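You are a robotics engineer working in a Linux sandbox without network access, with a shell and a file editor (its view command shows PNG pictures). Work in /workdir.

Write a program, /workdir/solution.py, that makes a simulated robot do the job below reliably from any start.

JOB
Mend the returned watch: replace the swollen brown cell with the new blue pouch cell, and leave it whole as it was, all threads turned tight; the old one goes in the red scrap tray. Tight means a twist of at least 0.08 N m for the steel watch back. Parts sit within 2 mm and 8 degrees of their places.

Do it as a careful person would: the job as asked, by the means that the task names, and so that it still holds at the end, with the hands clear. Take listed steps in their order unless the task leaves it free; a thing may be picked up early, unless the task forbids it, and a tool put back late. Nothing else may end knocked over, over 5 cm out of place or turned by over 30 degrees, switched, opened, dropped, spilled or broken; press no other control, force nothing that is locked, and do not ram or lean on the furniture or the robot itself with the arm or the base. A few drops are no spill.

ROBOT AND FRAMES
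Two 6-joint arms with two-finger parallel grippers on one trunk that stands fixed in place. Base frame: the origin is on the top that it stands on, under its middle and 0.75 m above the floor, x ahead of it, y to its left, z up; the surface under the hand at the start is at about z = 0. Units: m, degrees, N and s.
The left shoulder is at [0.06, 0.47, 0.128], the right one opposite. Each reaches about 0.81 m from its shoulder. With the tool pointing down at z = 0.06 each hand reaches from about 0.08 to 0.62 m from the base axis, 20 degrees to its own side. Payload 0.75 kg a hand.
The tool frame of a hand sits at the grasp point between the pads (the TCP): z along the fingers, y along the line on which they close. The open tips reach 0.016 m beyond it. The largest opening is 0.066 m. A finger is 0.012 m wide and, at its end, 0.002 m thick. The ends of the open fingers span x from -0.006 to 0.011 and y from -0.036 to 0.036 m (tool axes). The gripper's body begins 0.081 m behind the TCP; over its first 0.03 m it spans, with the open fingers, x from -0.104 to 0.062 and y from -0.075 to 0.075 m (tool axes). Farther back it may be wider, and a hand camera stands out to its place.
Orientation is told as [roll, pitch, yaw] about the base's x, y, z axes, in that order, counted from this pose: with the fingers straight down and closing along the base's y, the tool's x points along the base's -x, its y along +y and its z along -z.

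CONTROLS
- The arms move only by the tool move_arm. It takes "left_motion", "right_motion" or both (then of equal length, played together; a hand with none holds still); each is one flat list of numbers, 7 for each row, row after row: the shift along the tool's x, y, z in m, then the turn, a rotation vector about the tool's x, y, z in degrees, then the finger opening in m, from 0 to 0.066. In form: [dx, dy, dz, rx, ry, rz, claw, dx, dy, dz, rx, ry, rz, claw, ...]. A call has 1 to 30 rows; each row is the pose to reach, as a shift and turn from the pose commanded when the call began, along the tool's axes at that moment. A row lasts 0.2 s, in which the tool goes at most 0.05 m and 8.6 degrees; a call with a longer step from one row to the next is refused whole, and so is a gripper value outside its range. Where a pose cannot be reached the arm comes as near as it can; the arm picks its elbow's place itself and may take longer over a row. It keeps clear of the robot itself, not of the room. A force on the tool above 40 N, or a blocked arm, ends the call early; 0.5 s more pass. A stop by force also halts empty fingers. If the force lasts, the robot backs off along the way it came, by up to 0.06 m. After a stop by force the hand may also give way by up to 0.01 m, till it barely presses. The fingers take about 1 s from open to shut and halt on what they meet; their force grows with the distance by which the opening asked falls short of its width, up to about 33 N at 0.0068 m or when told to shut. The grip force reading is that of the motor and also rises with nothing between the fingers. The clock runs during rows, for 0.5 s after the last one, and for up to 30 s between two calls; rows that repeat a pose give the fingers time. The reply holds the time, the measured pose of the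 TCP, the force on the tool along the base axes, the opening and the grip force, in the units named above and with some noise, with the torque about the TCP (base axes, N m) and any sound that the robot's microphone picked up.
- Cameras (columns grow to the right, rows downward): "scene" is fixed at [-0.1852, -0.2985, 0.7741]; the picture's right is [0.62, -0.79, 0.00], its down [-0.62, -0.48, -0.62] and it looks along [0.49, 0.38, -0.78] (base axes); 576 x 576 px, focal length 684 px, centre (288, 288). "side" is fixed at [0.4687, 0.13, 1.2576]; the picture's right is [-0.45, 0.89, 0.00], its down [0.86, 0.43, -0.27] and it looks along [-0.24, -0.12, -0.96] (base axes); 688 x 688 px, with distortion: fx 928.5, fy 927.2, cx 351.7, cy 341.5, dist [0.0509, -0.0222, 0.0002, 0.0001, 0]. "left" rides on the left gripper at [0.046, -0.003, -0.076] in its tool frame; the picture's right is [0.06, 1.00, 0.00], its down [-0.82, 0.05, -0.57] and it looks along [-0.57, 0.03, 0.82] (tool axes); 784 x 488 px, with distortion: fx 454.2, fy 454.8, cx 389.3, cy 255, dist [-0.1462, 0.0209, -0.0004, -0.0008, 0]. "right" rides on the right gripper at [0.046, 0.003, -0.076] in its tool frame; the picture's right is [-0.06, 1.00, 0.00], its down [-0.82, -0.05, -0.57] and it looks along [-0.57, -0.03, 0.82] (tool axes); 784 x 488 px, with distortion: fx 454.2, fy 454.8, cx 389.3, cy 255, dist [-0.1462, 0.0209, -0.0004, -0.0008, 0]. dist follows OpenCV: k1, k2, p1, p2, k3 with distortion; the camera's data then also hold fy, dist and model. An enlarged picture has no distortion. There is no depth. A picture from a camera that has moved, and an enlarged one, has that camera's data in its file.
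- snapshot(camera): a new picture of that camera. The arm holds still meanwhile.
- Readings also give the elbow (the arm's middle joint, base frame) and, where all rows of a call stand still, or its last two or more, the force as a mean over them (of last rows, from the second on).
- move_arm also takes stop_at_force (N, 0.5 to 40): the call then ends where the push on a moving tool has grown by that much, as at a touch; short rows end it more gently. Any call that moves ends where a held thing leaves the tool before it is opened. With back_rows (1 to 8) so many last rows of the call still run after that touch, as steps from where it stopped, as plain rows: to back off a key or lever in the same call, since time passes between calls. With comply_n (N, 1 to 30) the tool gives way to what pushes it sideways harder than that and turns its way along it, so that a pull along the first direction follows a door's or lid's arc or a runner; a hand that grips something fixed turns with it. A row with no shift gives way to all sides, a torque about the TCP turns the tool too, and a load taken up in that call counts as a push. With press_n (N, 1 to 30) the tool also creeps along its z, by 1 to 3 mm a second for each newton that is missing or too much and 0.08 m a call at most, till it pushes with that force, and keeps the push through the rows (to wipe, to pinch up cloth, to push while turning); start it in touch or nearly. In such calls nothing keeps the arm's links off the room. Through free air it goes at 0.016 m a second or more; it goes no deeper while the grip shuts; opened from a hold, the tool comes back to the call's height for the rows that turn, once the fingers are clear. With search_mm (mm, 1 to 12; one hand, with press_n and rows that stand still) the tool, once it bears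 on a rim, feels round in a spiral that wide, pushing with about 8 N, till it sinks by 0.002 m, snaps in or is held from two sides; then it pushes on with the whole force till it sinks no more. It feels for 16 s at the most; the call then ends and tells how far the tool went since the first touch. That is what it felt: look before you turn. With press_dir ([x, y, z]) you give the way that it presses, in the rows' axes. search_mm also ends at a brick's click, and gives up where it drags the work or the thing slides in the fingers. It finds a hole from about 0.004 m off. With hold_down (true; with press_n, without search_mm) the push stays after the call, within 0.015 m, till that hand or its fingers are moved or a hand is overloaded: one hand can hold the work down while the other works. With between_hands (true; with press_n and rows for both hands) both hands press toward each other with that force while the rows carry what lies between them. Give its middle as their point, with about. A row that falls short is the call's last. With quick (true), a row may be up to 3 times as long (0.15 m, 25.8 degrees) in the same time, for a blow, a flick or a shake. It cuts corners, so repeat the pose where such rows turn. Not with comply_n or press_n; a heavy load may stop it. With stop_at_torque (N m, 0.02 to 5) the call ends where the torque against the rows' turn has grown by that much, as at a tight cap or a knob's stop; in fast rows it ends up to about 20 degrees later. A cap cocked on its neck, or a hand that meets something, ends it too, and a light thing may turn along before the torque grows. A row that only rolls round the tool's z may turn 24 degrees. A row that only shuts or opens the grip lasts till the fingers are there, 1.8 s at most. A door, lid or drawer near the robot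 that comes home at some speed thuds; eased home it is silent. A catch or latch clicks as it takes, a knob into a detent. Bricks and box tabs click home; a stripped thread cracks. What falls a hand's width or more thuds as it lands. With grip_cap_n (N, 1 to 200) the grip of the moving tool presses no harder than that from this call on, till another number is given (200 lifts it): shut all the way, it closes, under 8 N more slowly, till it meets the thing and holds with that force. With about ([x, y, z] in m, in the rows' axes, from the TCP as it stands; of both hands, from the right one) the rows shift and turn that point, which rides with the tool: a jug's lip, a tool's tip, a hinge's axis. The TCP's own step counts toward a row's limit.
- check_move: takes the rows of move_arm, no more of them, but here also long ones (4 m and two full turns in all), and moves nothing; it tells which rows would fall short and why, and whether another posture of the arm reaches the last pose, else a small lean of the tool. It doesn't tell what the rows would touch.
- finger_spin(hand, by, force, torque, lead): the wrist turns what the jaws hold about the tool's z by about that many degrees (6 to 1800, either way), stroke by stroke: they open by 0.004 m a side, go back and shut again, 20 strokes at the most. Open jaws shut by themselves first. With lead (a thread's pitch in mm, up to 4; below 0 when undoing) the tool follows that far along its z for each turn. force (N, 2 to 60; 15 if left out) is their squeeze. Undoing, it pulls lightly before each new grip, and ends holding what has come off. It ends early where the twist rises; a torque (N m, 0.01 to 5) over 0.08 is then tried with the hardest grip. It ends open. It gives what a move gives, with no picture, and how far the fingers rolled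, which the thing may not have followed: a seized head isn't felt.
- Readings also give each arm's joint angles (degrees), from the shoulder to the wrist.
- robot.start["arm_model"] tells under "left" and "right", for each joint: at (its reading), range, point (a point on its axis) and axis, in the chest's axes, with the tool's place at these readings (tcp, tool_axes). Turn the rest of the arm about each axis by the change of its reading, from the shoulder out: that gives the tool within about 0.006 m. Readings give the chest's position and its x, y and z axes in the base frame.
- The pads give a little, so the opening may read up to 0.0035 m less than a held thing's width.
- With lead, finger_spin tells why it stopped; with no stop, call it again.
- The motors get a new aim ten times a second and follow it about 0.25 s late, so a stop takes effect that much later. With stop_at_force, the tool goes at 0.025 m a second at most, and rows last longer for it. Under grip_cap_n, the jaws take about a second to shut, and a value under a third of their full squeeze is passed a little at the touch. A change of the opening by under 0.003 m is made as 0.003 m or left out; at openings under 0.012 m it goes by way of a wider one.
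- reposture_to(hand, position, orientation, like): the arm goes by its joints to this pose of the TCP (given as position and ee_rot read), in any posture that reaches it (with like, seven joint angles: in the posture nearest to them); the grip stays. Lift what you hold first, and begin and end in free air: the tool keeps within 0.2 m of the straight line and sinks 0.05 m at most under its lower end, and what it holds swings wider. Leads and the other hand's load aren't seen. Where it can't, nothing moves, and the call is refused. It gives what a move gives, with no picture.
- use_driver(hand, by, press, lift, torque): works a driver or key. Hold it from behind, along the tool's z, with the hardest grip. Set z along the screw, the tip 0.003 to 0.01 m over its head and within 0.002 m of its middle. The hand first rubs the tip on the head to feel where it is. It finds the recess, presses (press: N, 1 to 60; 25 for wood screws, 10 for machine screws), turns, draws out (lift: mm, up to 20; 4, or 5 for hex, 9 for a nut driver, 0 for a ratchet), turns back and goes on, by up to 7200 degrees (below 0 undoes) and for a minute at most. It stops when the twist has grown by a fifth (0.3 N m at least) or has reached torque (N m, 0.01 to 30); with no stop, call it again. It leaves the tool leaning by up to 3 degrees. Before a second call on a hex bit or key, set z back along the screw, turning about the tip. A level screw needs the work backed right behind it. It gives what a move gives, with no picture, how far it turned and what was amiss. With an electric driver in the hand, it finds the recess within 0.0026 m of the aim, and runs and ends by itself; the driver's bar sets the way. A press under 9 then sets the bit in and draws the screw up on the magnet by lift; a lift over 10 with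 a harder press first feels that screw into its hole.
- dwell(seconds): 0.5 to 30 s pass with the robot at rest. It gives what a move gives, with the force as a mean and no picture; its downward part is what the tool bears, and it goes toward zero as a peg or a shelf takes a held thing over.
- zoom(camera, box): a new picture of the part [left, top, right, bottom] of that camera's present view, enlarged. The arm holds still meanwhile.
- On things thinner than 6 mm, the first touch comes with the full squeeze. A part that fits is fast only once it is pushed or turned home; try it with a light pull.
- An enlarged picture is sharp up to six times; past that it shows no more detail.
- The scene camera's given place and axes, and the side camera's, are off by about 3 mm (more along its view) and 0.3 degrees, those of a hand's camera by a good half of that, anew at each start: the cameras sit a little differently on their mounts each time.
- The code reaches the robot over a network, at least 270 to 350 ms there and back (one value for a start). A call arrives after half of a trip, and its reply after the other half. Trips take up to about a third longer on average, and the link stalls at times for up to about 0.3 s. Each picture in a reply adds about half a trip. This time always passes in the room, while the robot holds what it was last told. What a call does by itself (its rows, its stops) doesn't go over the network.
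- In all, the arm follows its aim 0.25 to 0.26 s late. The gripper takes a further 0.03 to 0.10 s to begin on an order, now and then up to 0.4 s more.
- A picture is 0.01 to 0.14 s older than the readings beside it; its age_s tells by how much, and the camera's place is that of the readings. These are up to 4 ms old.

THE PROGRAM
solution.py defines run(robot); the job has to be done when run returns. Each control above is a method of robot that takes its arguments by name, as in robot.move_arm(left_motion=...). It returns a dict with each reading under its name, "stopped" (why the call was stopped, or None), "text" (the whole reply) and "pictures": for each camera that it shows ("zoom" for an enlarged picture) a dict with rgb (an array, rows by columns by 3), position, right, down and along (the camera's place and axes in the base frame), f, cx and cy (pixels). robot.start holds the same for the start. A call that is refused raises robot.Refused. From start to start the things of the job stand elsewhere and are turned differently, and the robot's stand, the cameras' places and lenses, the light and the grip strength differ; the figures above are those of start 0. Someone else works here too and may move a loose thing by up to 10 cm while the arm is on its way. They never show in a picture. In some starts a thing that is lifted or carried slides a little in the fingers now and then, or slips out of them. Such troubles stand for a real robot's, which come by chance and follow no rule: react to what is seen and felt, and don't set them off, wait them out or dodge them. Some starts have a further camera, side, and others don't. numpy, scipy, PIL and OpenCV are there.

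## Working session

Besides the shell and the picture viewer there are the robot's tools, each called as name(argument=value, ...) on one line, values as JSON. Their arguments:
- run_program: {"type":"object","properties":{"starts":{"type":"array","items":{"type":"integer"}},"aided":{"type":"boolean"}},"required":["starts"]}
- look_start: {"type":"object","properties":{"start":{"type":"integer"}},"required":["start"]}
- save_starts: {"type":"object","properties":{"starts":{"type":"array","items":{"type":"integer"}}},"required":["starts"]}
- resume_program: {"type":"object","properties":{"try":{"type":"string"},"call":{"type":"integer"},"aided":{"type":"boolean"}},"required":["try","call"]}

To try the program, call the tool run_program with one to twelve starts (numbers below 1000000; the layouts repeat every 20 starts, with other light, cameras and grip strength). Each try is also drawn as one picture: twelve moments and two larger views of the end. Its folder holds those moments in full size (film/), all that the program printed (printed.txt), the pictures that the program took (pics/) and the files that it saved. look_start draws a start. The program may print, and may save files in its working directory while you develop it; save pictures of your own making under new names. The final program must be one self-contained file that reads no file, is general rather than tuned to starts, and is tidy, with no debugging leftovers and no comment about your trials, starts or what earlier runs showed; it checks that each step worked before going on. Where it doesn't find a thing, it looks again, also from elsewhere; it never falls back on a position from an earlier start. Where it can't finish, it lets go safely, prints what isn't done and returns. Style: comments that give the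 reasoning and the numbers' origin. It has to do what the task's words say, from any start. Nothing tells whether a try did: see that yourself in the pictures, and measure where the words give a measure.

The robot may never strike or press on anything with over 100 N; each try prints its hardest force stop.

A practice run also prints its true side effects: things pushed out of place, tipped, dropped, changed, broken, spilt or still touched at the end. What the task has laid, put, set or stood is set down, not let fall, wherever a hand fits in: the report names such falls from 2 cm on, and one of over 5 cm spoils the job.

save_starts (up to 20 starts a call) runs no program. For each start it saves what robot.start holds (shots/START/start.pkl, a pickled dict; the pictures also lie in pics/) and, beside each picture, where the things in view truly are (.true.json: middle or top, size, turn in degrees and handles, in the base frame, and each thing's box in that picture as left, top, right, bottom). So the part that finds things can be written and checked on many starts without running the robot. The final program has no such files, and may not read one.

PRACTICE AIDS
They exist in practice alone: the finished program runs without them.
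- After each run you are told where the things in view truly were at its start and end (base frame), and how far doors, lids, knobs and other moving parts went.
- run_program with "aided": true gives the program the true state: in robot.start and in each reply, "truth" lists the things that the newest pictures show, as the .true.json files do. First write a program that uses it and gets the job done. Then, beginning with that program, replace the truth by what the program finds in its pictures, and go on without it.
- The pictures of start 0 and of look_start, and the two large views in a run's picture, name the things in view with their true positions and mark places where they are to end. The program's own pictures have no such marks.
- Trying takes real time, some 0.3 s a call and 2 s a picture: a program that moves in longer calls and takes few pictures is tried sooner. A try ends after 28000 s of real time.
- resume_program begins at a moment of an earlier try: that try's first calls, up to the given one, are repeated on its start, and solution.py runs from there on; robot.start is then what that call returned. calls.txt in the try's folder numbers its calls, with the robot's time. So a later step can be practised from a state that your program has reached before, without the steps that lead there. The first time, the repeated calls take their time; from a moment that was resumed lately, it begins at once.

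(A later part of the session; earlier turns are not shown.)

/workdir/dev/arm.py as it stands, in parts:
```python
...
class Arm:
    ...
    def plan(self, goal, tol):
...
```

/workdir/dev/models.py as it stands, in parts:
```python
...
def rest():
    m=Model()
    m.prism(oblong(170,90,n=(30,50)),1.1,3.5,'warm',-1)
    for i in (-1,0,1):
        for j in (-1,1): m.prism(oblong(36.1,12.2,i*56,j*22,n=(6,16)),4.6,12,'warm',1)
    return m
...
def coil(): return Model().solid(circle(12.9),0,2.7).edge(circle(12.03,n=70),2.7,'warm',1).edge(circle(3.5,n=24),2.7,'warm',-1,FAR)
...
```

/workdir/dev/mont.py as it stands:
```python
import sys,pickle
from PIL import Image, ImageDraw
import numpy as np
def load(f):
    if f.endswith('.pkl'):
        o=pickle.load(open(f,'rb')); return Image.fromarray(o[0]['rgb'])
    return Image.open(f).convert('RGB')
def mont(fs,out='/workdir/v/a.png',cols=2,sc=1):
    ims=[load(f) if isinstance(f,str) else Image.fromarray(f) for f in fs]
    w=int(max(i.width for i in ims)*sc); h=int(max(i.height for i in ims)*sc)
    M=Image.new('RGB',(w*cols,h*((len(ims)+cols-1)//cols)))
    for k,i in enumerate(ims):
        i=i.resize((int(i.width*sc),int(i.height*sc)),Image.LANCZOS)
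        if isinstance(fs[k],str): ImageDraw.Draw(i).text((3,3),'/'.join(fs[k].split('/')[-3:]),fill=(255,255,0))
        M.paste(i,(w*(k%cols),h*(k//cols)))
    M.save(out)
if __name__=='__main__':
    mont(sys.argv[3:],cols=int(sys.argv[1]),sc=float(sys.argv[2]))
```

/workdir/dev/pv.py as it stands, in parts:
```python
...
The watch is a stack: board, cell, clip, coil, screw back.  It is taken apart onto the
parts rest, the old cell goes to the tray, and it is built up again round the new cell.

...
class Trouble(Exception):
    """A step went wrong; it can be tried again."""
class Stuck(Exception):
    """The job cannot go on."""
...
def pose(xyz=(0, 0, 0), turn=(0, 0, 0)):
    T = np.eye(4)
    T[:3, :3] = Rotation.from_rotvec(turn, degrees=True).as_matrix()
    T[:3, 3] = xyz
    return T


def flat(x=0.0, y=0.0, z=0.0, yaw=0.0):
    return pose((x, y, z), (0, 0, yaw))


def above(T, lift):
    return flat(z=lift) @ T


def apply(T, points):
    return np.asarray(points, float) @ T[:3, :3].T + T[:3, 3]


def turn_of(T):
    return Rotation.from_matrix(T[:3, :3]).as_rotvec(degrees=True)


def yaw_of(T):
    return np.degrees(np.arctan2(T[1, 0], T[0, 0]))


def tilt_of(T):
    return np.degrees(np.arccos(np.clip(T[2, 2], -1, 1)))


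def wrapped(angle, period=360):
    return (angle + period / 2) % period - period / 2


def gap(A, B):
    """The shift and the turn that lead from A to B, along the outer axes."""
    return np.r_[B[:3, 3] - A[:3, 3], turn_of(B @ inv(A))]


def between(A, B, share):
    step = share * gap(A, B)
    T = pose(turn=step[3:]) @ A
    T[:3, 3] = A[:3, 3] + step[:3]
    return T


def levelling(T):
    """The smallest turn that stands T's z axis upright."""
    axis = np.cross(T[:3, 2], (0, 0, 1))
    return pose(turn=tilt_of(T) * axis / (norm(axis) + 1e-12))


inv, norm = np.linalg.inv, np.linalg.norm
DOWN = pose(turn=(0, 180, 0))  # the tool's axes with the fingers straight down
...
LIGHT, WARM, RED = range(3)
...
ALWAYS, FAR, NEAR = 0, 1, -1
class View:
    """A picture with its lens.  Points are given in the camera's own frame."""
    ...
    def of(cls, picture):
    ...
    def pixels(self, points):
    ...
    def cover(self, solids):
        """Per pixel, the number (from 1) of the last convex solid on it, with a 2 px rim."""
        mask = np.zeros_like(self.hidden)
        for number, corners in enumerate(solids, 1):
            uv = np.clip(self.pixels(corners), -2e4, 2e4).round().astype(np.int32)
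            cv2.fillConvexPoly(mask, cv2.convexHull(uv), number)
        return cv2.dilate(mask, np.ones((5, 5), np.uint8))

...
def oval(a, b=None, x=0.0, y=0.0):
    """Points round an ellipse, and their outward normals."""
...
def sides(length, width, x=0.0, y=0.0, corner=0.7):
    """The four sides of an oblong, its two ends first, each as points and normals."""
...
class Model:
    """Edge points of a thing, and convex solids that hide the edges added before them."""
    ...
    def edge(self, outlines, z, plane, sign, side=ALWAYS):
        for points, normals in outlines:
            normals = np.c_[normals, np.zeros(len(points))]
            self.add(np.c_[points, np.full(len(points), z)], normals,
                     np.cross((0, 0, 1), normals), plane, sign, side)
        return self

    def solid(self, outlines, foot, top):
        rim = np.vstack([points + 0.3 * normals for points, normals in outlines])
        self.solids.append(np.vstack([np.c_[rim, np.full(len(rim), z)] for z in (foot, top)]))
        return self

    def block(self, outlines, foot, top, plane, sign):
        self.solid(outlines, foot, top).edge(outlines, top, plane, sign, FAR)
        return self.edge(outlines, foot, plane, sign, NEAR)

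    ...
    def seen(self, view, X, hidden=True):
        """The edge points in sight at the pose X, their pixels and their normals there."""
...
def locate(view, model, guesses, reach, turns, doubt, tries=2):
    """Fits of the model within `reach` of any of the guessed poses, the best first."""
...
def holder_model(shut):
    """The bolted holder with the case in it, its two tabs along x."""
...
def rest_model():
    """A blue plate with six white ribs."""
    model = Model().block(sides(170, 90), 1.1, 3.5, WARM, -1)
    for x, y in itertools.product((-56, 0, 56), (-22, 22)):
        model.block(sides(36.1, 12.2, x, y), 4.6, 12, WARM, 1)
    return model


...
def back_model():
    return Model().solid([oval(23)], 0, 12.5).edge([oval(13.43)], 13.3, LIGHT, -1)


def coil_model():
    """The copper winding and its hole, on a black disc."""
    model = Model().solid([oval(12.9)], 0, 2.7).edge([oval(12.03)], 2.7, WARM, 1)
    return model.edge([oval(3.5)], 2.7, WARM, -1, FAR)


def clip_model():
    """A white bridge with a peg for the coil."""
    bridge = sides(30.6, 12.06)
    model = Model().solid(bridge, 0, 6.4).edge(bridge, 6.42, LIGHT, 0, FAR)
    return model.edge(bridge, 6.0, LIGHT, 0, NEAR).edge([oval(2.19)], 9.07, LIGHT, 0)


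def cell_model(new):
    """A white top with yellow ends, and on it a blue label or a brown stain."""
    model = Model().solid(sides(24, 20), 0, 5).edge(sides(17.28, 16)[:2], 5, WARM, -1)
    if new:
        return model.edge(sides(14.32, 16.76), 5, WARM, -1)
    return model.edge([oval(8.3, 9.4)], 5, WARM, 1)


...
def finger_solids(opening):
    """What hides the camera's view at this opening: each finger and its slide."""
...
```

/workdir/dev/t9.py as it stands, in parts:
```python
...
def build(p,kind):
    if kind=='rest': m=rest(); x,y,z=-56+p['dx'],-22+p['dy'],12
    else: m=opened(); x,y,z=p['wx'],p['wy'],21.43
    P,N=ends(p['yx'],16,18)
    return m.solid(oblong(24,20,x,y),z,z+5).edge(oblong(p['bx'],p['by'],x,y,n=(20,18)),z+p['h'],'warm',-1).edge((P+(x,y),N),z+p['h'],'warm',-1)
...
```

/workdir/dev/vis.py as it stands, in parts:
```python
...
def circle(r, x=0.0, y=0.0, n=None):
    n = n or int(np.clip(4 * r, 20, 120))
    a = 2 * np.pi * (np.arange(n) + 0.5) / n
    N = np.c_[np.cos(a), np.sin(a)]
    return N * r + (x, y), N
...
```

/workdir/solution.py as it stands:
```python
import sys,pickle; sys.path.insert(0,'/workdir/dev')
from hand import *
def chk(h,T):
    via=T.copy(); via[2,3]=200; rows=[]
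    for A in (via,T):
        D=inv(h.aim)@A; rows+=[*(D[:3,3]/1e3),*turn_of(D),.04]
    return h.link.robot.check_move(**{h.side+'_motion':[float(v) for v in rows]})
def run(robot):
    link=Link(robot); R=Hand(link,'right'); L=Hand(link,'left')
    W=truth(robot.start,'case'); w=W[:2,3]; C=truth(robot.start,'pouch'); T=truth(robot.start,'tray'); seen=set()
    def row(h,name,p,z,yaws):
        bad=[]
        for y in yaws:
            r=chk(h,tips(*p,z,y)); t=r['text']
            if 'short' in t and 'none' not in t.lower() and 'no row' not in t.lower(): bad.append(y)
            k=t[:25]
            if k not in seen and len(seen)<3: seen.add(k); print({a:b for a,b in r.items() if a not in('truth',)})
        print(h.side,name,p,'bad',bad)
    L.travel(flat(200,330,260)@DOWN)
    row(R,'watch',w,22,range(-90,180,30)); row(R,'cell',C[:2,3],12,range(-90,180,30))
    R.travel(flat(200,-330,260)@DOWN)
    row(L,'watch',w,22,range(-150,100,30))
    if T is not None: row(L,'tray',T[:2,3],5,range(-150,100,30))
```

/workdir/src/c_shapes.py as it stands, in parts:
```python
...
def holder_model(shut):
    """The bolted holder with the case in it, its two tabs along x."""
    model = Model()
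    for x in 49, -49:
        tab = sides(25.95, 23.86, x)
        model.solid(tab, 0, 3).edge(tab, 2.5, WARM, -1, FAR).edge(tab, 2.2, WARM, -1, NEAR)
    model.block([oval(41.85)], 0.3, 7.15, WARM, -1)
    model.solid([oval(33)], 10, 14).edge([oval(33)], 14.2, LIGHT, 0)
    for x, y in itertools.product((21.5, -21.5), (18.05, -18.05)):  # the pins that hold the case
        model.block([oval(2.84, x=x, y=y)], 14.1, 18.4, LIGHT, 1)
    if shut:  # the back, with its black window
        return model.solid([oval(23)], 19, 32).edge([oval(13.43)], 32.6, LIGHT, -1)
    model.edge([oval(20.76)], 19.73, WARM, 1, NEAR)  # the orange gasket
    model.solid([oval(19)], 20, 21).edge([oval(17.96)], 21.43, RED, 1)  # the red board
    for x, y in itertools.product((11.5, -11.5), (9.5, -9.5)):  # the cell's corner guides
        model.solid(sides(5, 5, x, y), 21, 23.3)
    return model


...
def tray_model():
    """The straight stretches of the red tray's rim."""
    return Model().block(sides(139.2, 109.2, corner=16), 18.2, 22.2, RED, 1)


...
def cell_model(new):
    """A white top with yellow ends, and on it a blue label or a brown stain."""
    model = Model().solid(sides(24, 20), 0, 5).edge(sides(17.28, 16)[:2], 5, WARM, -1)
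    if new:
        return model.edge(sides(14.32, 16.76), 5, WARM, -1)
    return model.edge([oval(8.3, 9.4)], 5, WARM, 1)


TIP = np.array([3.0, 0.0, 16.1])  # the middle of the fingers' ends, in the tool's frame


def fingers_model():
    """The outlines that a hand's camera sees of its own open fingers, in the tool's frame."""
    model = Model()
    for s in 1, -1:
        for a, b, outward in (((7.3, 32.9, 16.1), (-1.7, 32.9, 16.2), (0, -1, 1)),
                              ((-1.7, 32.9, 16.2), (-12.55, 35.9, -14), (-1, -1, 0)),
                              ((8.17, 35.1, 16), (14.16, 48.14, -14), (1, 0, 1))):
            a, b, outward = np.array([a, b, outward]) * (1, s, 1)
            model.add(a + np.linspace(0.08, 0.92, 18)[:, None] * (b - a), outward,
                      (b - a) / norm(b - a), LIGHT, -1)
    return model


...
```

```bash
cd /workdir; cat > dev/h2.py <<'E'
import sys,pickle,glob,time; sys.path.insert(0,'/workdir/dev')
from pv import *
from mont import mont
np.set_printoptions(precision=2,suppress=True,linewidth=170)
rng=np.random.default_rng(0)
def load(f):
    pic,r,tr=pickle.load(open(glob.glob('/workdir/runs/'+f+'.pkl')[0],'rb')); v=View.of(pic); v.pose=r['cam']
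    v.hidden=v.cover([apply(inv(r['mount']),s) for s in finger_solids(1e3*r[r.get('side','right')+'_grip_width'])]); return v
def draw(v,m,X,im=None):
    im=v.rgb.copy() if im is None else im
    for u in m.seen(v,X)[1]: cv2.circle(im,tuple((u*16).astype(int)),20,(0,255,0),-1,cv2.LINE_AA,4)
    return im
W=flat(270,-20,0,-90); Rs=flat(149,-238,0,-98); ims=[]
cases=[('013_start14/*_old%d'%y,holder_model(False),W,cell_model(False),flat(z=21.43)) for y in (0,45,90,-45,-90)]
cases+=[('013_start14/*clip0',holder_model(False),W,clip_model(),flat(z=21.43)),('012_start14/*coil0',holder_model(False),W,coil_model(),flat(z=27.9)),
 ('015_start14/012_blue',holder_model(False),W,cell_model(True),flat(z=21.43)),('015_start14/003_blue',rest_model(),Rs,cell_model(True),flat(-56,-22,12)),
 ('013_start14/*clip4',rest_model(),Rs,clip_model(),flat(0,22,7,90)),('012_start14/*coil4',rest_model(),Rs,coil_model(),flat(0,-22,12)),('015_start14/039_back',rest_model(),Rs,back_model(),flat(56,0,12)),
 ('011_start14/003_look',holder_model(False),W,back_model(),flat(z=19.3))]
for f,am,A,pm,S in cases:
    v=load(f); t0=time.time(); h=v.hidden.copy()
    X0=inv(v.pose)@A@pose(rng.normal(size=3)*(3,3,1),rng.normal(size=3)*(.5,.5,2))
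    v.hidden=h|v.cover([apply(inv(v.pose)@A@S,s) for s in pm.solids])
    a=locate(v,am,[X0],10,(-4,0,4),[3,3,3,1,1,2])[0]; im=draw(v,am,a.X); v.hidden=h
    p=locate(v,pm,[a.X@S@flat(2,-2,0,3)],8,(-8,0,8),[2,2,2,3,3,5])[0]
    print(f[-12:],'anchor %.2f %d'%(a.share,a.count),gap(A,v.pose@a.X),'part %.2f %d w%.2f'%(p.share,p.count,p.weakest),gap(S,inv(a.X)@p.X),'%.2fs'%(time.time()-t0)); ims.append(draw(v,pm,p.X,im))
mont(ims[:1]+ims[4:],cols=3,sc=.66)
E
python3 dev/h2.py
```

```text
art14/*_old0 anchor 0.77 260 [ 0.04  0.03 -0.07  0.04 -0.11 -0.05] part 0.75 56 w0.54 [-0.06 -0.21 -0.18  0.16  0.52 -0.02] 0.09s
rt14/*_old45 anchor 0.78 250 [-0.05 -0.08  0.09 -0.17  0.01  0.06] part 0.71 53 w0.46 [-0.04  0.01 -0.19 -0.16 -0.06 -0.03] 0.09s
rt14/*_old90 anchor 0.77 248 [-0.01 -0.02 -0.04 -0.03 -0.04  0.15] part 0.75 56 w0.54 [-0.09  0.03 -0.31 -0.32 -0.14  0.09] 0.09s
t14/*_old-45 anchor 0.77 250 [ 0.04 -0.01  0.1   0.02 -0.05  0.01] part 0.69 52 w0.44 [-0.1  -0.24  0.09  0.18  0.59  0.1 ] 0.09s
t14/*_old-90 anchor 0.74 235 [-0.02  0.01 -0.    0.03  0.06  0.18] part 0.76 57 w0.56 [-0.11  0.01  0.03  0.39  0.42  0.13] 0.09s
art14/*clip0 anchor 0.72 200 [-0.34  0.09 -0.08  0.13 -0.1   0.  ] part 0.89 91 w0.65 [-0.09 -0.03  0.09  0.55  0.5   0.26] 0.09s
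art14/*coil0 anchor 0.78 205 [-0.02 -0.   -0.06  0.01 -0.08 -0.1 ] part 0.85 60 w0.64 [-0.02  0.04 -0.   -0.15 -0.23 11.  ] 0.07s
t14/012_blue anchor 0.77 121 [-0.05  0.01 -0.14  0.12  0.    0.16] part 1.00 100 w1.00 [-0.21  0.31  0.17 -0.15 -0.48 -0.21] 0.08s
t14/003_blue anchor 0.88 46 [-0.12  0.01 -0.32  0.06  0.04 -0.15] part 1.00 100 w1.00 [ 0.12 -0.05  0.59 -0.11 -0.19  0.21] 0.11s
art14/*clip4 anchor 0.92 78 [ 0.39  0.04 -0.1  -0.74  0.14 -0.1 ] part 0.83 85 w0.55 [1.66 0.51 0.08 0.01 0.57 0.14] 0.08s
art14/*coil4 anchor 1.00 67 [ 0.11 -0.06  0.1  -0.4  -0.21 -0.09] part 0.93 66 w0.55 [ 0.1   0.77  0.37 -0.36 -0.31  3.  ] 0.06s
t14/039_back anchor 0.94 124 [-0.02 -0.01  0.13  0.17  0.35 -0.01] part 1.00 67 w1.00 [-0.23 -0.87  0.38  0.07 -0.11 11.  ] 0.06s
t14/003_look anchor 0.76 230 [ 0.2  -0.49  0.6  -0.3  -0.3   0.04] part 1.00 67 w1.00 [ 0.11 -0.01  0.14 -0.46  0.59  3.  ] 0.06s
```

View /workdir/v/a.png

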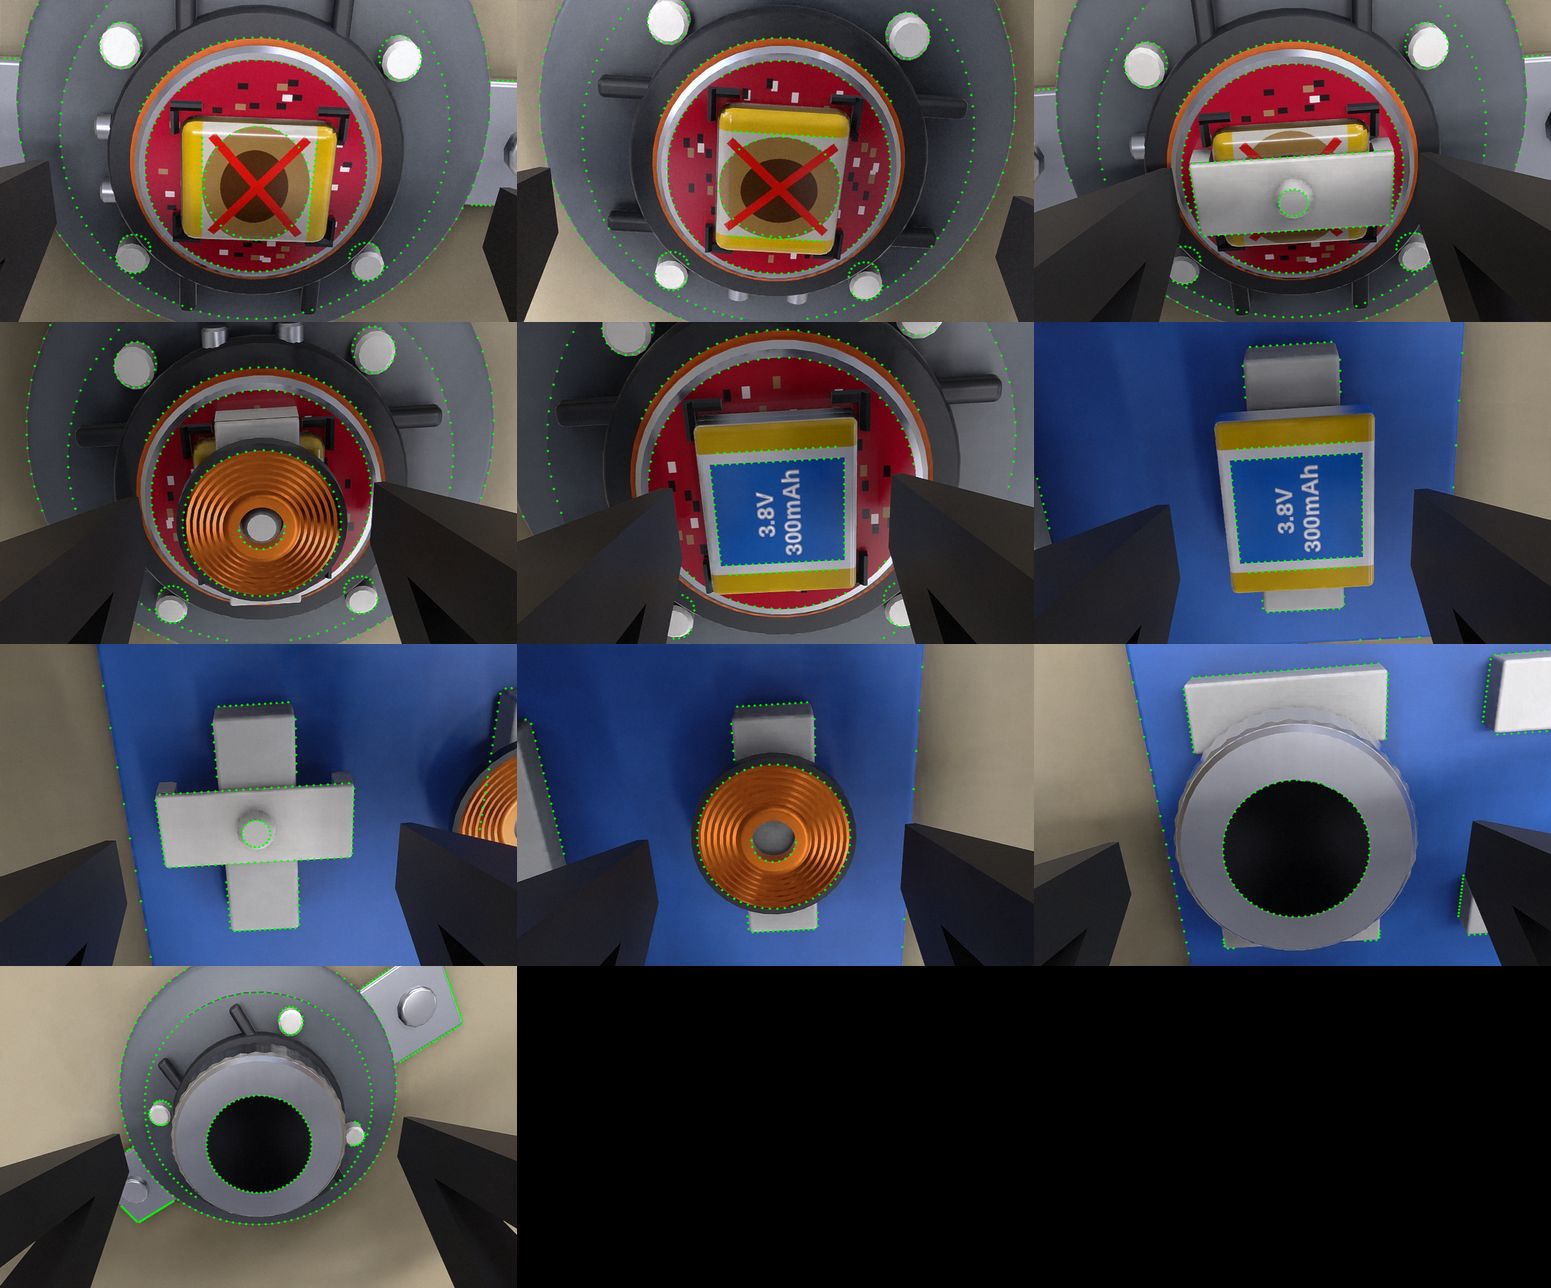

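```bash
cd /workdir; cat runs/020_start5/solution.py; cut -c1-210 runs/020_start5/printed.txt | tail -62; cut -c1-250 runs/022_start5/printed.txt | head -30
```

```text
import sys,pickle; sys.path.insert(0,'/workdir/dev')
from hand import *
def run(robot):
    link=Link(robot); R=Hand(link,'right'); L=Hand(link,'left')
    W=truth(robot.start,'case'); w=W[:2,3]; R.show=lambda *a:None
    L.travel(flat(250,330,220)@DOWN)
    R.travel(flat(*w,110)@DOWN); R.calibrate()
    R.look(holder(),W,75,True)
    R.travel(flat(*w,62,-30)@DOWN,50); R.go(flat(*w,56,-30)@DOWN); R.look(holder(),W,70)
    for i in range(5):
        R.go(flat(*w,41.5,-30)@DOWN,tol=(.6,.6,1,1,1,3))
        R.grip(0,grip_cap_n=20)
        roll(R,120 if i<4 else 140)
        if i<4: R.grip(58); roll(R,-120)
    I=inv(flat(0,0,20.7,90)@DOWN); S=W@flat(0,0,20.9,110)
    R.travel(flat(0,0,12)@S@inv(I),20); R.look(holder(back=False),W,60); _,I=see(R,back(),R.true()@I,32,True,1,'back')
    for up in (8,5,3,1.5): step(R,flat(0,0,up)@S@inv(I))
    step(R,flat(0,0,-1)@S@inv(I),False); see(R,back(),R.true()@I,32,True,1,'back'); print(tr(link.last,'back'),R.value('contact_force'))
    for i in range(4):
        r=roll(R,-120); R.look(holder(back=False),W,60); see(R,back(),W@flat(0,0,20),32,True,1,'back'); print(tr(link.last,'back'),R.value('contact_force'),R.value('ft_torque'),extra(r)[:-70])
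        R.grip(58); roll(R,120); R.go(flat(*w,41.5,90)@DOWN,tol=(.6,.6,1,1,1,3)); R.grip(0,grip_cap_n=20)
    roll(R,-50); print(tr(link.last,'back'),twist(R)); save(link,[R,L]) if delattr(R,'show') is None else 0
mount 1.0 [-1.88 -1.02  3.16]
look share 0.59 177 change [ 0.   -1.72 -0.04 -0.41  0.06 -0.06]
   back 1.00 [270.17 -21.64  30.66] [-1.13 -0.48 19.71]
   err [ 0.18 -0.06 -1.13 -0.05  0.19 -0.12]
   err [-0.22  0.04 -0.33 -0.23  0.12 -0.02]
   err [-0.22 -0.46 -0.53 -0.2   0.03 -0.02]
   err [-0.72 -0.36 -0.13 -0.01  0.1  -0.02]
   err [-0.72 -0.26  1.97  0.12  0.04 -0.03]
   back 1.00 [270.18 -20.47  21.38] [-0.56  0.12 19.97]
[('steel watch back', [0.27, -0.02, 0.027], [0.046, 0.046, 0.013], 156.0, 0, [0.021, 0.034])] [1.7, 7.8, 12.4]
   back 0.97 [269.8  -20.14  20.83] [ -0.23   0.43 -90.  ]
[('steel watch back', [0.27, -0.02, 0.027], [0.046, 0.046, 0.013], 37.0, 0, [0.02, 0.034])] [2.3, 1.0, 11.6] [-0.26, -0.03, 0.1] 
   back 0.94 [269.74 -19.85  20.5 ] [  0.09   0.53 -90.  ]
[('steel watch back', [0.27, -0.02, 0.027], [0.046, 0.046, 0.013], -83.0, 0, [0.02, 0.033])] [-0.9, -1.1, 0.1] [-0.22, 0.09, 0.08] 
   back 0.96 [269.77 -19.93  20.16] [  0.     0.47 -90.  ]
[('steel watch back', [0.27, -0.02, 0.026], [0.046, 0.046, 0.013], 158.0, 0, [0.02, 0.033])] [-1.0, -1.1, 0.3] [-0.29, 0.17, 0.02] 
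   back 0.96 [269.85 -19.93  19.89] [  0.03   0.51 -90.  ]
[('steel watch back', [0.27, -0.02, 0.026], [0.046, 0.046, 0.013], 38.0, 0, [0.019, 0.033])] [1.6, 3.4, 0.2] [-0.16, 0.16, 0.03] 
[('steel watch back', [0.27, -0.02, 0.026], [0.046, 0.046, 0.013], -11.0, 0, [0.019, 0.033])] 0.1466666666666667
saved state 139.2
0 Mz 0.000 aim 59.0 read 59.1 back 78.0 w 44.1 26.5 [0.3, -0.4, -0.5]
-12 Mz 0.050 aim 47.0 read 47.3 back 66.0 w 43.7 27.0 [0.4, -1.2, 1.3]
-12 Mz 0.060 aim 35.0 read 35.5 back 54.0 w 43.7 26.4 [1.1, -0.6, 0.1]
-12 Mz 0.060 aim 23.0 read 23.5 back 42.0 w 43.7 26.8 [0.7, 0.8, 0.3]
-12 Mz 0.030 aim 11.0 read 11.4 back 30.0 w 43.7 27.0 [-0.1, -1.7, -0.4]
-12 Mz 0.040 aim -1.0 read -0.8 back 17.0 w 43.7 26.6 [4.1, 6.5, 0.5]
-12 Mz 0.040 aim -13.0 read -12.7 back 5.0 w 43.7 27.1 [3.1, 5.0, 0.5]
stopped in row 5 (right hand): the torque grew by the amount asked; the commanded pose is now the measured one
stop Mz -0.160 aim -44.7 read -44.5 back -23.0 w 44.1 26.9 [3.4, 7.2, 3.8]
regrip Mz -0.010 aim 18.9 read 19.5 back -24.0 w 44.1 27.0 [4.4, 10.4, 2.5]
-1 Mz 0.070 aim 17.9 read 19.4 back -24.0 w 44.1 26.9 [-1.6, -2.4, 0.4]
-1 Mz 0.210 aim 16.9 read 18.8 back -24.0 w 44.1 26.3 [-1.1, -1.0, 0.5]
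-1 Mz 0.190 aim 15.9 read 17.7 back -25.0 w 44.1 26.6 [3.1, 7.0, -0.4]
-1 Mz 0.360 aim 14.9 read 17.2 back -25.0 w 44.1 26.9 [2.8, 5.2, -0.7]
-1 Mz 0.435 aim 13.9 read 16.5 back -25.0 w 44.1 27.1 [0.0, 2.1, -0.3]
-1 Mz 0.475 aim 12.9 read 15.9 back -25.0 w 44.1 26.7 [1.2, 2.4, -0.1]
-1 Mz 0.505 aim 11.9 read 14.9 back -25.0 w 44.1 26.8 [1.4, 1.7, 0.1]
-1 Mz 0.530 aim 10.9 read 14.0 back -25.0 w 44.1 27.3 [0.5, 2.1, -0.3]
-1 Mz 0.485 aim 9.9 read 13.0 back -25.0 w 44.1 27.1 [0.8, 2.3, -0.6]
-1 Mz 0.545 aim 8.9 read 12.2 back -25.0 w 44.1 27.4 [3.6, 7.3, 2.5]
-1 Mz 0.500 aim 7.9 read 10.9 back -25.0 w 44.1 26.8 [0.1, 1.3, 0.8]
-1 Mz 0.570 aim 6.9 read 10.3 back -25.0 w 44.1 27.1 [4.2, 10.3, 2.6]
-1 Mz 0.560 aim 5.9 read 9.2 back -25.0 w 44.5 26.8 [-0.8, -1.1, -0.9]
-1 Mz 0.570 aim 4.9 read 8.2 back -25.0 w 44.5 27.4 [1.4, 3.5, 1.1]
open Mz 0.005 aim 7.5 read 8.4 back -25.0 w 58.1 0.1 [0.0, 1.9, -1.0]
```

```bash
cd /workdir; python3 - <<'E'
import re
p='src/c_shapes.py'; s=open(p).read()
s=s.replace("""    model.block([oval(41.85)], 0.3, 7.15, WARM, -1)
    model.solid([oval(33)], 10, 14).edge([oval(33)], 14.2, LIGHT, 0)
""","""    model.block([oval(41.85)], 0.3, 7.15, WARM, -1).solid([oval(33)], 7, 14)
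""")
s=s.replace("""    model.edge([oval(20.76)], 19.73, WARM, 1, NEAR)  # the orange gasket
""","""    model.solid([oval(23.5)], 14, 19).edge([oval(20.76)], 19.73, WARM, 1, NEAR)  # orange gasket
""")
s=s.replace('''    model = Model().solid(sides(24, 20), 0, 5).edge(sides(17.28, 16)[:2], 5, WARM, -1)
    if new:
        return model.edge(sides(14.32, 16.76), 5, WARM, -1)
    return model.edge([oval(8.3, 9.4)], 5, WARM, 1)
''','''    model = Model().solid(sides(24, 20), 0, 5)
    if new:
        return model.edge(sides(17.28, 16)[:2] + sides(14.32, 16.76), 5, WARM, -1)
    for y in 6, -6:  # in the middle the stain runs into the yellow
        model.edge(sides(17.28, 6, y=y, corner=0.3)[:2], 5, WARM, -1)
    points, normals = oval(8.3, 9.4)
    free = np.abs(points[:, 0]) < 7.6
    return model.edge([(points[free], normals[free])], 5, WARM, 1).edge([oval(5.3, 6)], 5, LIGHT, -1)
''')
s=s.replace('''    """The outlines that a hand's camera sees of its own open fingers, in the tool's frame."""''','''    """The outlines that a hand's camera sees of its own open fingers: from where to where in
    the tool's frame, and which way is outward.  As for all models, z is turned up."""''')
s=s.replace("a, b, outward = np.array([a, b, outward]) * (1, s, 1)","a, b, outward = apply(DOWN, [a, b, outward]) * (1, s, 1)")
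open(p,'w').write(s)
E
cat > src/d_arm.py <<'E'
# ---------------------------------------------------------------- moving an arm

JOINTS = [0, 1, 3, 4, 5, 6]  # the third of the seven readings belongs to no joint
OPEN = 66.0
CRUISE = 44.0  # fingertips' height on the way: a load clears the open watch (31) and rides low
FINE = np.array([0.3, 0.3, 0.5, 1.0, 1.0, 0.7])  # within what the seats allow
ROUGH = np.array([0.8, 0.8, 1.0, 1.5, 1.5, 2.0])


class Link:
    """The robot and its newest readings."""

    def __init__(self, robot):
        self.robot, self.readings = robot, robot.start

    def call(self, control, **arguments):
        try:
            reply = getattr(self.robot, control)(**arguments)
        except self.robot.Refused as why:
            raise Trouble(f'{control} was refused: {why}') from why
        if 'clock' in reply:
            self.readings = reply
        return reply

    def picture(self, camera, box=None):
        reply = (self.call('snapshot', camera=camera) if box is None
                 else self.call('zoom', camera=camera, box=[int(side) for side in box]))
        return View.of(reply['pictures'][camera if box is None else 'zoom'])


class Chain:
    """An arm's kinematics, from the model that the robot gives."""

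    def __init__(self, model, chest):
        self.zero = np.array(model['at'])[JOINTS]
        self.limits = np.array(model['range'])[JOINTS]
        self.points = 1e3 * (np.array(model['point'])[JOINTS] + chest)
        axes = np.array(model['axis'])[JOINTS]
        self.axes = axes / norm(axes, axis=1, keepdims=True)
        self.tool = pose(1e3 * (np.array(model['tcp']) + chest),
                         Rotation.from_matrix(np.transpose(model['tool_axes'])).as_rotvec(degrees=True))

    def forward(self, q):
        """The tool's pose at the joint angles q, and its Jacobian (per degree)."""
        turns = Rotation.from_rotvec(self.axes * (q - self.zero)[:, None], degrees=True).as_matrix()
        T, points, axes = np.eye(4), [], []
        for R, point, axis in zip(turns, self.points, self.axes):
            points.append(apply(T, point))
            axes.append(T[:3, :3] @ axis)
            T = T @ np.block([[R, (point - R @ point)[:, None]], [np.zeros((1, 3)), 1]])
        T = T @ self.tool
        return T, np.c_[np.radians(np.cross(axes, T[:3, 3] - np.array(points))), axes].T

    def inverse(self, T, q):
        for _ in range(40):
            now, J = self.forward(q)
            miss = gap(now, T)
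            if np.abs(miss).max() < 1e-3:
                break
            step = np.linalg.solve(J.T @ J + 1e-4 * np.eye(6), J.T @ miss)
            q = q + step * min(1, 20 / np.abs(step).max())
        return q


class Arm:
    """Brings the arm's reading to a pose in spite of soft joints and friction.

    A joint follows its command by a lead of `sag + way * band`, way being the sign of its
    motion; inside that band it sticks.  Both numbers change with posture and load, so a
    small Kalman filter per joint keeps learning them from each move in free air."""

    BANDS = np.array([0.2, 1.05, 0.5, 0.15, 0.15, 0.2])  # degrees, from slow moves to and fro

    def __init__(self, link, side):
        self.link, self.side = link, side
        start = link.robot.start
        self.chain = Chain(start['arm_model'][side], start['chest position'])
        self.aim, self.claw = self.reading(), OPEN  # the robot counts rows from the last command
        self.friction = np.c_[np.zeros(6), self.BANDS]
        self.doubt = np.array([np.diag([0.5, band / 5]) ** 2 for band in self.BANDS])

    def value(self, name):
        return self.link.readings[f'{self.side}_{name}']

    def reading(self):
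        turn = Rotation.from_euler('xyz', self.value('ee_rot'), degrees=True).as_rotvec(degrees=True)
        return pose(1e3 * np.array(self.value('position')), turn) @ DOWN

    def joints(self):
        """The position is read ten times as finely as the angles, so they are taken from it."""
        return self.chain.inverse(self.reading(), np.array(self.value('joint angles'))[JOINTS])

    def send(self, aims, **options):
        """Command the poses in turn.  Returns why the robot stopped early, if it did."""
        rows = []
        for last, aim in zip([self.aim] + aims, aims):
            step = gap(last, aim)  # a row may go 50 mm and 8.6 degrees
            count = int(max(norm(step[:3]) / 45, norm(step[3:]) / 8.2)) + 1
            rows += [between(last, aim, (k + 1) / count) for k in range(count)]
        for first in range(0, len(rows), 30):
            part = rows[first:first + 30]
            steps = [gap(np.eye(4), inv(self.aim) @ aim) for aim in part]
            motion = [float(v) for s in steps for v in (*s[:3] / 1e3, *s[3:], self.claw / 1e3)]
            stopped = self.link.call('move_arm', **{f'{self.side}_motion': motion}, **options)['stopped']
            self.aim = self.reading() if stopped else pose(part[-1][:3, 3], turn_of(part[-1]))
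            if stopped:
                return stopped
        return None

    def play(self, path, free=True, **options):
        """Follow a path of joint angles, one a row.  free: nothing is touched on the way."""
        here = mark = turned = self.joints()
        way, aims = np.zeros(6), []
        for q in path:
            moving = np.abs(q - mark) > 0.03
            turned = np.where(moving & (np.sign(q - mark) != way), mark, turned)
            way, mark = np.where(moving, np.sign(q - mark), way), np.where(moving, q, mark)
            lead = self.friction[:, 0] + way * self.friction[:, 1]
            if len(path) > 1 and not aims:  # take up the slack first, so that all start together
                aims.append(self.chain.forward(here + lead)[0])
            aims.append(self.chain.forward(q + lead)[0])
        stopped = self.send(aims + aims[-1:] * 2, **options)
        if free and not stopped:
            self.learn(turned, way)
        return stopped

    def learn(self, before, way):
        q = self.joints()
        leads = self.chain.inverse(self.aim, q) - q
        self.doubt[:, 0, 0] += 0.04 ** 2 + (0.01 * np.abs(q - before).max()) ** 2
        for j, (lead, (sag, band), doubt) in enumerate(zip(leads, self.friction, self.doubt)):
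            slid = way[j] * (q[j] - before[j]) > 0.2 + 0.1 * band
            if slid or abs(lead - sag) > band:  # else it stuck inside its band, which tells nothing
                h = np.array([1, way[j] if slid else np.sign(lead - sag)])
                gain = doubt @ h / (h @ doubt @ h + 0.15 ** 2)
                self.friction[j] += gain * (lead - h @ self.friction[j])
                doubt -= np.outer(gain, h @ doubt)
        self.friction[:, 1] = np.clip(self.friction[:, 1], 0.3 * self.BANDS, 2 * self.BANDS)

    def glide(self, goal, speed, free=True):
        """A straight line, in legs of 70 mm or degrees after each of which the error is mended."""
        start = self.reading()
        whole = gap(start, goal)
        legs = int(max(norm(whole[:3]), norm(whole[3:])) / 70) + 1
        for leg in range(legs):
            now, end = self.reading(), between(start, goal, (leg + 1) / legs)
            step, path = gap(now, end), [self.joints()]
            rows = int(max(norm(step[:3]) / (0.2 * speed), norm(step[3:]) / 6)) + 1
            for row in range(rows):
                path.append(self.chain.inverse(between(now, end, (row + 1) / rows), path[-1]))
            self.play(path[1:], free)

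    def nudge(self, goal, within, free):
        """One small correction.  Shoulder and elbow have the widest bands and so the coarsest
        steps; they are left alone where the other joints come near enough by themselves."""
        q = self.joints()
        now, J = self.chain.forward(q)
        miss, plans = gap(now, goal) / within, []
        for still, cost in ((), 0.7), ((1,), 0.2), ((2,), 0.5), ((1, 2), 0.0):
            A = J * ~np.isin(range(6), still) / within[:, None]
            step = np.linalg.lstsq(A, miss, rcond=None)[0]
            plans.append((cost + norm(miss - A @ step) ** 2, step))
        self.play([q + min(plans, key=lambda plan: plan[0])[1]], free)

    def settle(self, goal, within, tries, free):
        for _ in range(tries):
            miss = gap(self.reading(), goal)
            if (np.abs(miss) <= within).all():
                return
            if norm(miss[:3]) > 3 or norm(miss[3:]) > 4:
                self.glide(goal, np.clip(2 * norm(miss[:3]), 15, 60), free)
            else:
                self.nudge(goal, within, free)

    def slack(self):
        """The command under which the arm stays where it is and pushes on nothing."""
        return self.chain.forward(self.joints() + self.friction[:, 0])[0]


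class Hand(Arm):
    """An arm with its fingers and camera.  Its pose T is the reading, with the lean and the
    height corrected by the last level thing that the camera saw."""

    def __init__(self, link, side):
        super().__init__(link, side)
        self.lens = View.of(link.robot.start['pictures'][side])
        self.mount = self.told_mount = inv(self.reading()) @ self.lens.pose
        self.knows_fingers = False
        self.lean, self.rise = np.eye(4), 0.0
        self.shoulder = self.chain.points[1]
        self.held = None

    def corrected(self, read):
        T = self.lean @ read
        T[:3, 3] = read[:3, 3] + (0, 0, self.rise)
        return T

    def as_read(self, T):
        read = inv(self.lean) @ T
        read[:3, 3] = T[:3, 3] - (0, 0, self.rise)
        return read

    @property
    def T(self):
        return self.corrected(self.reading())

    @property
    def opening(self):
        return 1e3 * self.value('grip_width')

    def send(self, aims, **options):
        stopped = super().send(aims, **options)
        part = self.held
        if part and (self.opening < part.width - 5 or 'left the tool' in (stopped or '')):
            self.held = None
            part.lose()
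            raise Trouble(f'the {part.name} has left the fingers')
        if stopped and 'torque grew' not in stopped:
            raise Trouble(f'the {self.side} hand was stopped: {stopped}')
        return stopped

    def grip(self, opening, force=None):
        self.send([self.slack()])
        self.claw = opening
        self.send([self.aim], **({'grip_cap_n': force} if force else {}))

    def release(self, opening):
        self.held = None
        self.grip(opening)

    def go(self, goal, within=FINE, tries=8, free=True):
        self.settle(self.as_read(goal), within, tries, free)

    def move(self, goal, speed=100, free=True):
        self.glide(self.as_read(goal), speed, free)

    def cross(self, goal, height=CRUISE):
        """Bring the fingertips to that height over the goal: up first, then level, then down."""
        def at(T, z):
            return above(T, z - apply(T, TIP)[2])

        level = max(height, apply(self.T, TIP)[2])
        if apply(self.T, TIP)[2] < height - 3:
            self.move(at(self.T, level), 50)
        start, end = at(self.T, level), at(goal, level)
        turn = heading(end) - heading(start)
        if abs(turn) > 150:  # the short way round might cross the wrist's stop
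            middle = start @ flat(yaw=-turn / 2)
            middle[:3, 3] = (start[:3, 3] + end[:3, 3]) / 2
            self.move(middle)
        if level > height + 10:
            self.move(end, 150)
        self.move(at(goal, height))

    def roll(self, by, step, **options):
        """Turn the wrist alone, anticlockwise from above, `step` degrees a row."""
        rows = int(np.ceil(abs(by) / step))
        return self.send([self.aim @ flat(yaw=-by * min(k + 1, rows) / rows) for k in range(rows + 1)],
                         **options)

    def reaches(self, T):
        """Is the pose comfortable: elbow still bent, no joint at its stop, hand not turned
        back toward the mast?"""
        own = heading(T) * -np.sign(self.shoulder[1])
        bearing = np.degrees(np.arctan2(*(T[:2, 3] - self.shoulder[:2])[::-1]))
        q = self.chain.inverse(T, np.array([bearing, 10, 80, 0, 90, wrapped(bearing - heading(T))]))
        inside = (q > self.chain.limits[:, 0] + 5).all() and (q < self.chain.limits[:, 1] - 5).all()
        return -100 <= own <= 150 and inside and q[2] > 48 and norm(gap(self.chain.forward(q)[0], T)) < 1

    def picture(self, centre=None, radius=0.0):
        """A picture, enlarged on a level circle round a point, with the fingers masked."""
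        box = None
        if centre is not None:
            ring = np.c_[oval(radius)[0], np.zeros(len(oval(radius)[0]))] + centre
            uv, size = self.lens.pixels(apply(inv(self.T @ self.mount), ring)), self.lens.size
            low, high = np.clip(uv.min(0), 0, size), np.clip(uv.max(0), 0, size)
            span = size * np.clip(((high - low) / size).max(), 0.2, 1)
            low = np.clip((low + high - span) / 2, 0, size - span)
            box = (*low, *(low + span))
        view = self.link.picture(self.side, box)
        view.read = view.pose @ inv(self.told_mount)
        view.pose = self.corrected(view.read) @ self.mount
        view.hidden = view.cover([apply(inv(self.mount), s) for s in finger_solids(self.opening)])
        return view

    def find_fingers(self):
        """The camera sits some mm off its told place: see where the open fingers really are."""
        view = self.picture(apply(self.T, (0, 0, 10)), 52)
        view.hidden[:] = 0
        guesses = [inv(self.told_mount) @ DOWN @ flat(z=lift) for lift in (-3, 0, 3)]
        fit = locate(view, fingers_model(), guesses, 6, [0], (3, 3, 3, 0.17, 0.17, 0.17))[0]
        self.knows_fingers = fit.share > 0.7
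        if self.knows_fingers:
            self.mount = DOWN @ inv(fit.X)

    def level_by(self, view, X):
        """X, in this view, stands level on the bench: correct the hand's pose by that, and
        return where it stands."""
        self.lean = levelling(view.pose @ X) @ self.lean
        self.rise -= (self.corrected(view.read) @ self.mount @ X)[2, 3]
        view.pose = self.corrected(view.read) @ self.mount
        return view.pose @ X


def heading(T):
    """Where a downward hand faces; its camera is on the other side."""
    return yaw_of(T @ DOWN)


def tips_at(x, y, z, yaw, pitch=0.0):
    """The tool's pose with the fingertips at a point, pitched to point outward."""
    return flat(x, y, z, yaw) @ pose(turn=(0, -pitch, 0)) @ DOWN @ pose(-TIP)


E
cat > src/e_job.py <<'E'
# ---------------------------------------------------------------- the job

class Thing:
    """Something with a pose that is kept relative to what carries it: a site, a hand or,
    with None, the bench."""

    def __init__(self, name, model, period):
        self.name, self.model, self.period = name, model, period  # it looks alike every `period`
        self.on, self.local = None, None

    @property
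    def T(self):
        return self.local if self.on is None else self.on.T @ self.local

    def lies(self, on, T):
        self.on, self.local = on, T if on is None else inv(on.T) @ T

    def turns(self, about=None):
        """The turns to try in a picture: a few about the expected one, or all there are."""
        if not self.period:
            return [0]
        return np.arange(-about, about + 1, 6) if about is not None else np.arange(-self.period, 0, 6)


class Part(Thing):
    """A piece of the watch.
    seat: height of its foot in the watch.  catch: how far above that it meets its guides.
    width, opening, force: across the grip, of the fingers before it, and of the grip.
    tips: height of the fingertips over its foot.  yaws: of the hand against the part."""

    def __init__(self, name, model, period, *, seat, catch, width, opening, force, tips, yaws):
        super().__init__(name, model, period)
        self.seat, self.catch = flat(z=seat), catch
        self.width, self.opening, self.force, self.tips, self.yaws = width, opening, force, tips, yaws
        self.lost = False

    def lose(self):
        self.lies(None, self.T)
        self.lost = True

    def solids(self):
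        return [apply(self.T, solid) for solid in self.model.solids]


RIB = 12.0  # the ribs' top
TRAY_FLOOR = 4.0
STROKE = (-30.0, 90.0)  # the hand's headings at the ends of a stroke on the back


class Job:
    def __init__(self, robot):
        self.link = Link(robot)
        self.right, self.left = Hand(self.link, 'right'), Hand(self.link, 'left')
        self.working = None  # the one hand that is over the bench
        self.watch = Thing('watch', holder_model(shut=True), 180)
        self.rest = Thing('parts rest', rest_model(), 180)
        self.tray = Thing('scrap tray', tray_model(), 180)
        # The cells are taken by their long sides, between the corner guides; the coil across
        # the clip, where the fingers have room; the clip by its ends, hard enough to pull it.
        cell = dict(seat=21.43, catch=2.0, width=20, opening=28, force=8, tips=1.3, yaws=(180, 0))
        self.old = Part('swollen cell', cell_model(new=False), 180, **cell)
        self.new = Part('new cell', cell_model(new=True), 180, **cell)
        self.clip = Part('clip', clip_model(), 180, seat=21.43, catch=5.0, width=30.6, opening=39,
                         force=200, tips=3.0, yaws=(90, -90))
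        self.coil = Part('coil', coil_model(), 0, seat=27.9, catch=2.6, width=26, opening=36,
                         force=8, tips=-0.7, yaws=(180, 0))
        self.back = Part('back', back_model(), 0, seat=19.3, catch=3.7, width=46, opening=58,
                         force=20, tips=6.1, yaws=(90, -90))
        self.parts = [self.old, self.new, self.clip, self.coil, self.back]
        self.shut_height = None

    # -------- seeing

    def sight(self, hand, site, view, reach, first=False):
        """Fit the site in this view, and with it level the hand.  Tells whether it is there."""
        fingers = view.hidden
        near = [p for p in self.parts if p.on in (site, hand)]
        view.hidden = fingers | view.cover([apply(inv(view.pose), s) for p in near for s in p.solids()])
        wide = reach > 10
        # Before a hand has seen anything it may be 10 mm and 6 degrees off.
        doubt = (10, 10, 10, 4, 4, 5) if first else (5, 5, 4, 1, 1, 4) if wide else (2, 2, 2, .5, .5, 1)
        guesses = [inv(view.pose) @ above(site.T, lift) for lift in ((-7, 0, 7) if wide else (0,))]
        fit = locate(view, site.model, guesses, reach, site.turns(12 if wide else 0), doubt, 3)[0]
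        view.hidden = fingers
        if fit.share < 0.62 or fit.count < 30:
            return False
        site.local = hand.level_by(view, fit.X)
        return True

    def spot(self, view, part, reach, about=6):
        """The part's pose in this view, near where it is thought to be; or None."""
        X = inv(view.pose) @ part.T
        doubt = (3, 3, 3, 4, 4, 6 if part.period else 0.01)
        fit = locate(view, part.model, [X], reach, part.turns(about), doubt)[0]
        if fit.share < 0.62 or fit.weakest < 0.25 or fit.count < 30:
            return None
        return view.pose @ fit.X

    def arrive(self, hand, site):
        """From travelling height, make sure of a site; someone may have moved it."""
        view = hand.picture()
        if not self.sight(hand, site, view, 70):
            print(f'the {site.name} is not where it was')
            self.find_site(hand, site)
            raise Trouble(f'the {site.name} has been found again')
        return view

    def look(self, hand, site, part):
        """One close picture of a part and of the site under it."""
        view = hand.picture(part.T[:3, 3], 0.6 * site.model.radius if site else 30)
        if site and not self.sight(hand, site, view, 5):
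            self.arrive(hand, site)
            view = hand.picture()
        T = self.spot(view, part, 7)
        if T is None and part.on is hand:  # it may have slid far round in the fingers
            T = self.spot(view, part, 15, 18)
        if T is None:
            if part.on is not hand:
                part.lose()
            raise Trouble(f'the {part.name} is not where it should be')
        if part.on is hand:
            part.local = inv(hand.corrected(view.read)) @ T
        else:
            part.lies(site, T)

    def suggestions(self, site):
        """Where the fixed cameras see the site within the arms' reach, the best first."""
        found = []
        for camera in {'scene', 'side'} & set(self.link.robot.start['pictures']):
            view = self.link.picture(camera)
            tiles = [inv(view.pose) @ flat(x, y) for x in (80, 280) for y in (-300, -100, 100, 300)]
            fits = locate(view, site.model, tiles, 100, site.turns(), (5, 5, 3, 0.5, 0.5, 5), 4)
            found += [(fit.share, view.pose @ fit.X) for fit in fits[:1] if fit.share > 0.45]
        for _, T in sorted(found, key=lambda hit: -hit[0]):
            yield flat(*T[:2, 3], 0, yaw_of(T))

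    def overlook(self, hand, x, y, height):
        """Put the hand where its camera has that point just ahead of the fingertips."""
        outward = np.array([x, y]) - hand.shoulder[:2]
        yaw = np.degrees(np.arctan2(outward[1], outward[0]))
        for back in 0.3 * height, 0.3 * height + 40, 0.3 * height + 80:
            goal = tips_at(*(x, y) - back * outward / norm(outward), height, yaw)
            if hand.reaches(goal):
                hand.cross(goal, height)
                return True
        return False

    def find_site(self, hand, site):
        height = CRUISE if hand.held else 120
        for guess in self.suggestions(site):
            if site.local is not None:  # keep its ends as they were named
                guess = guess @ flat(yaw=180 * round(wrapped(yaw_of(site.T) - yaw_of(guess)) / 180))
            site.local = guess
            if self.overlook(hand, *guess[:2, 3], height):
                if not hand.knows_fingers and hand.opening > OPEN - 1:
                    hand.find_fingers()
                if self.sight(hand, site, hand.picture(), 50, first=True):
                    return
        raise Stuck(f'the {site.name} is not to be seen')

    def find_part(self, part):
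        raise Stuck(f'the {part.name} is not to be seen')

    def find_new_cell(self, hand):
        view = hand.picture(self.rest.T[:3, 3], 90)
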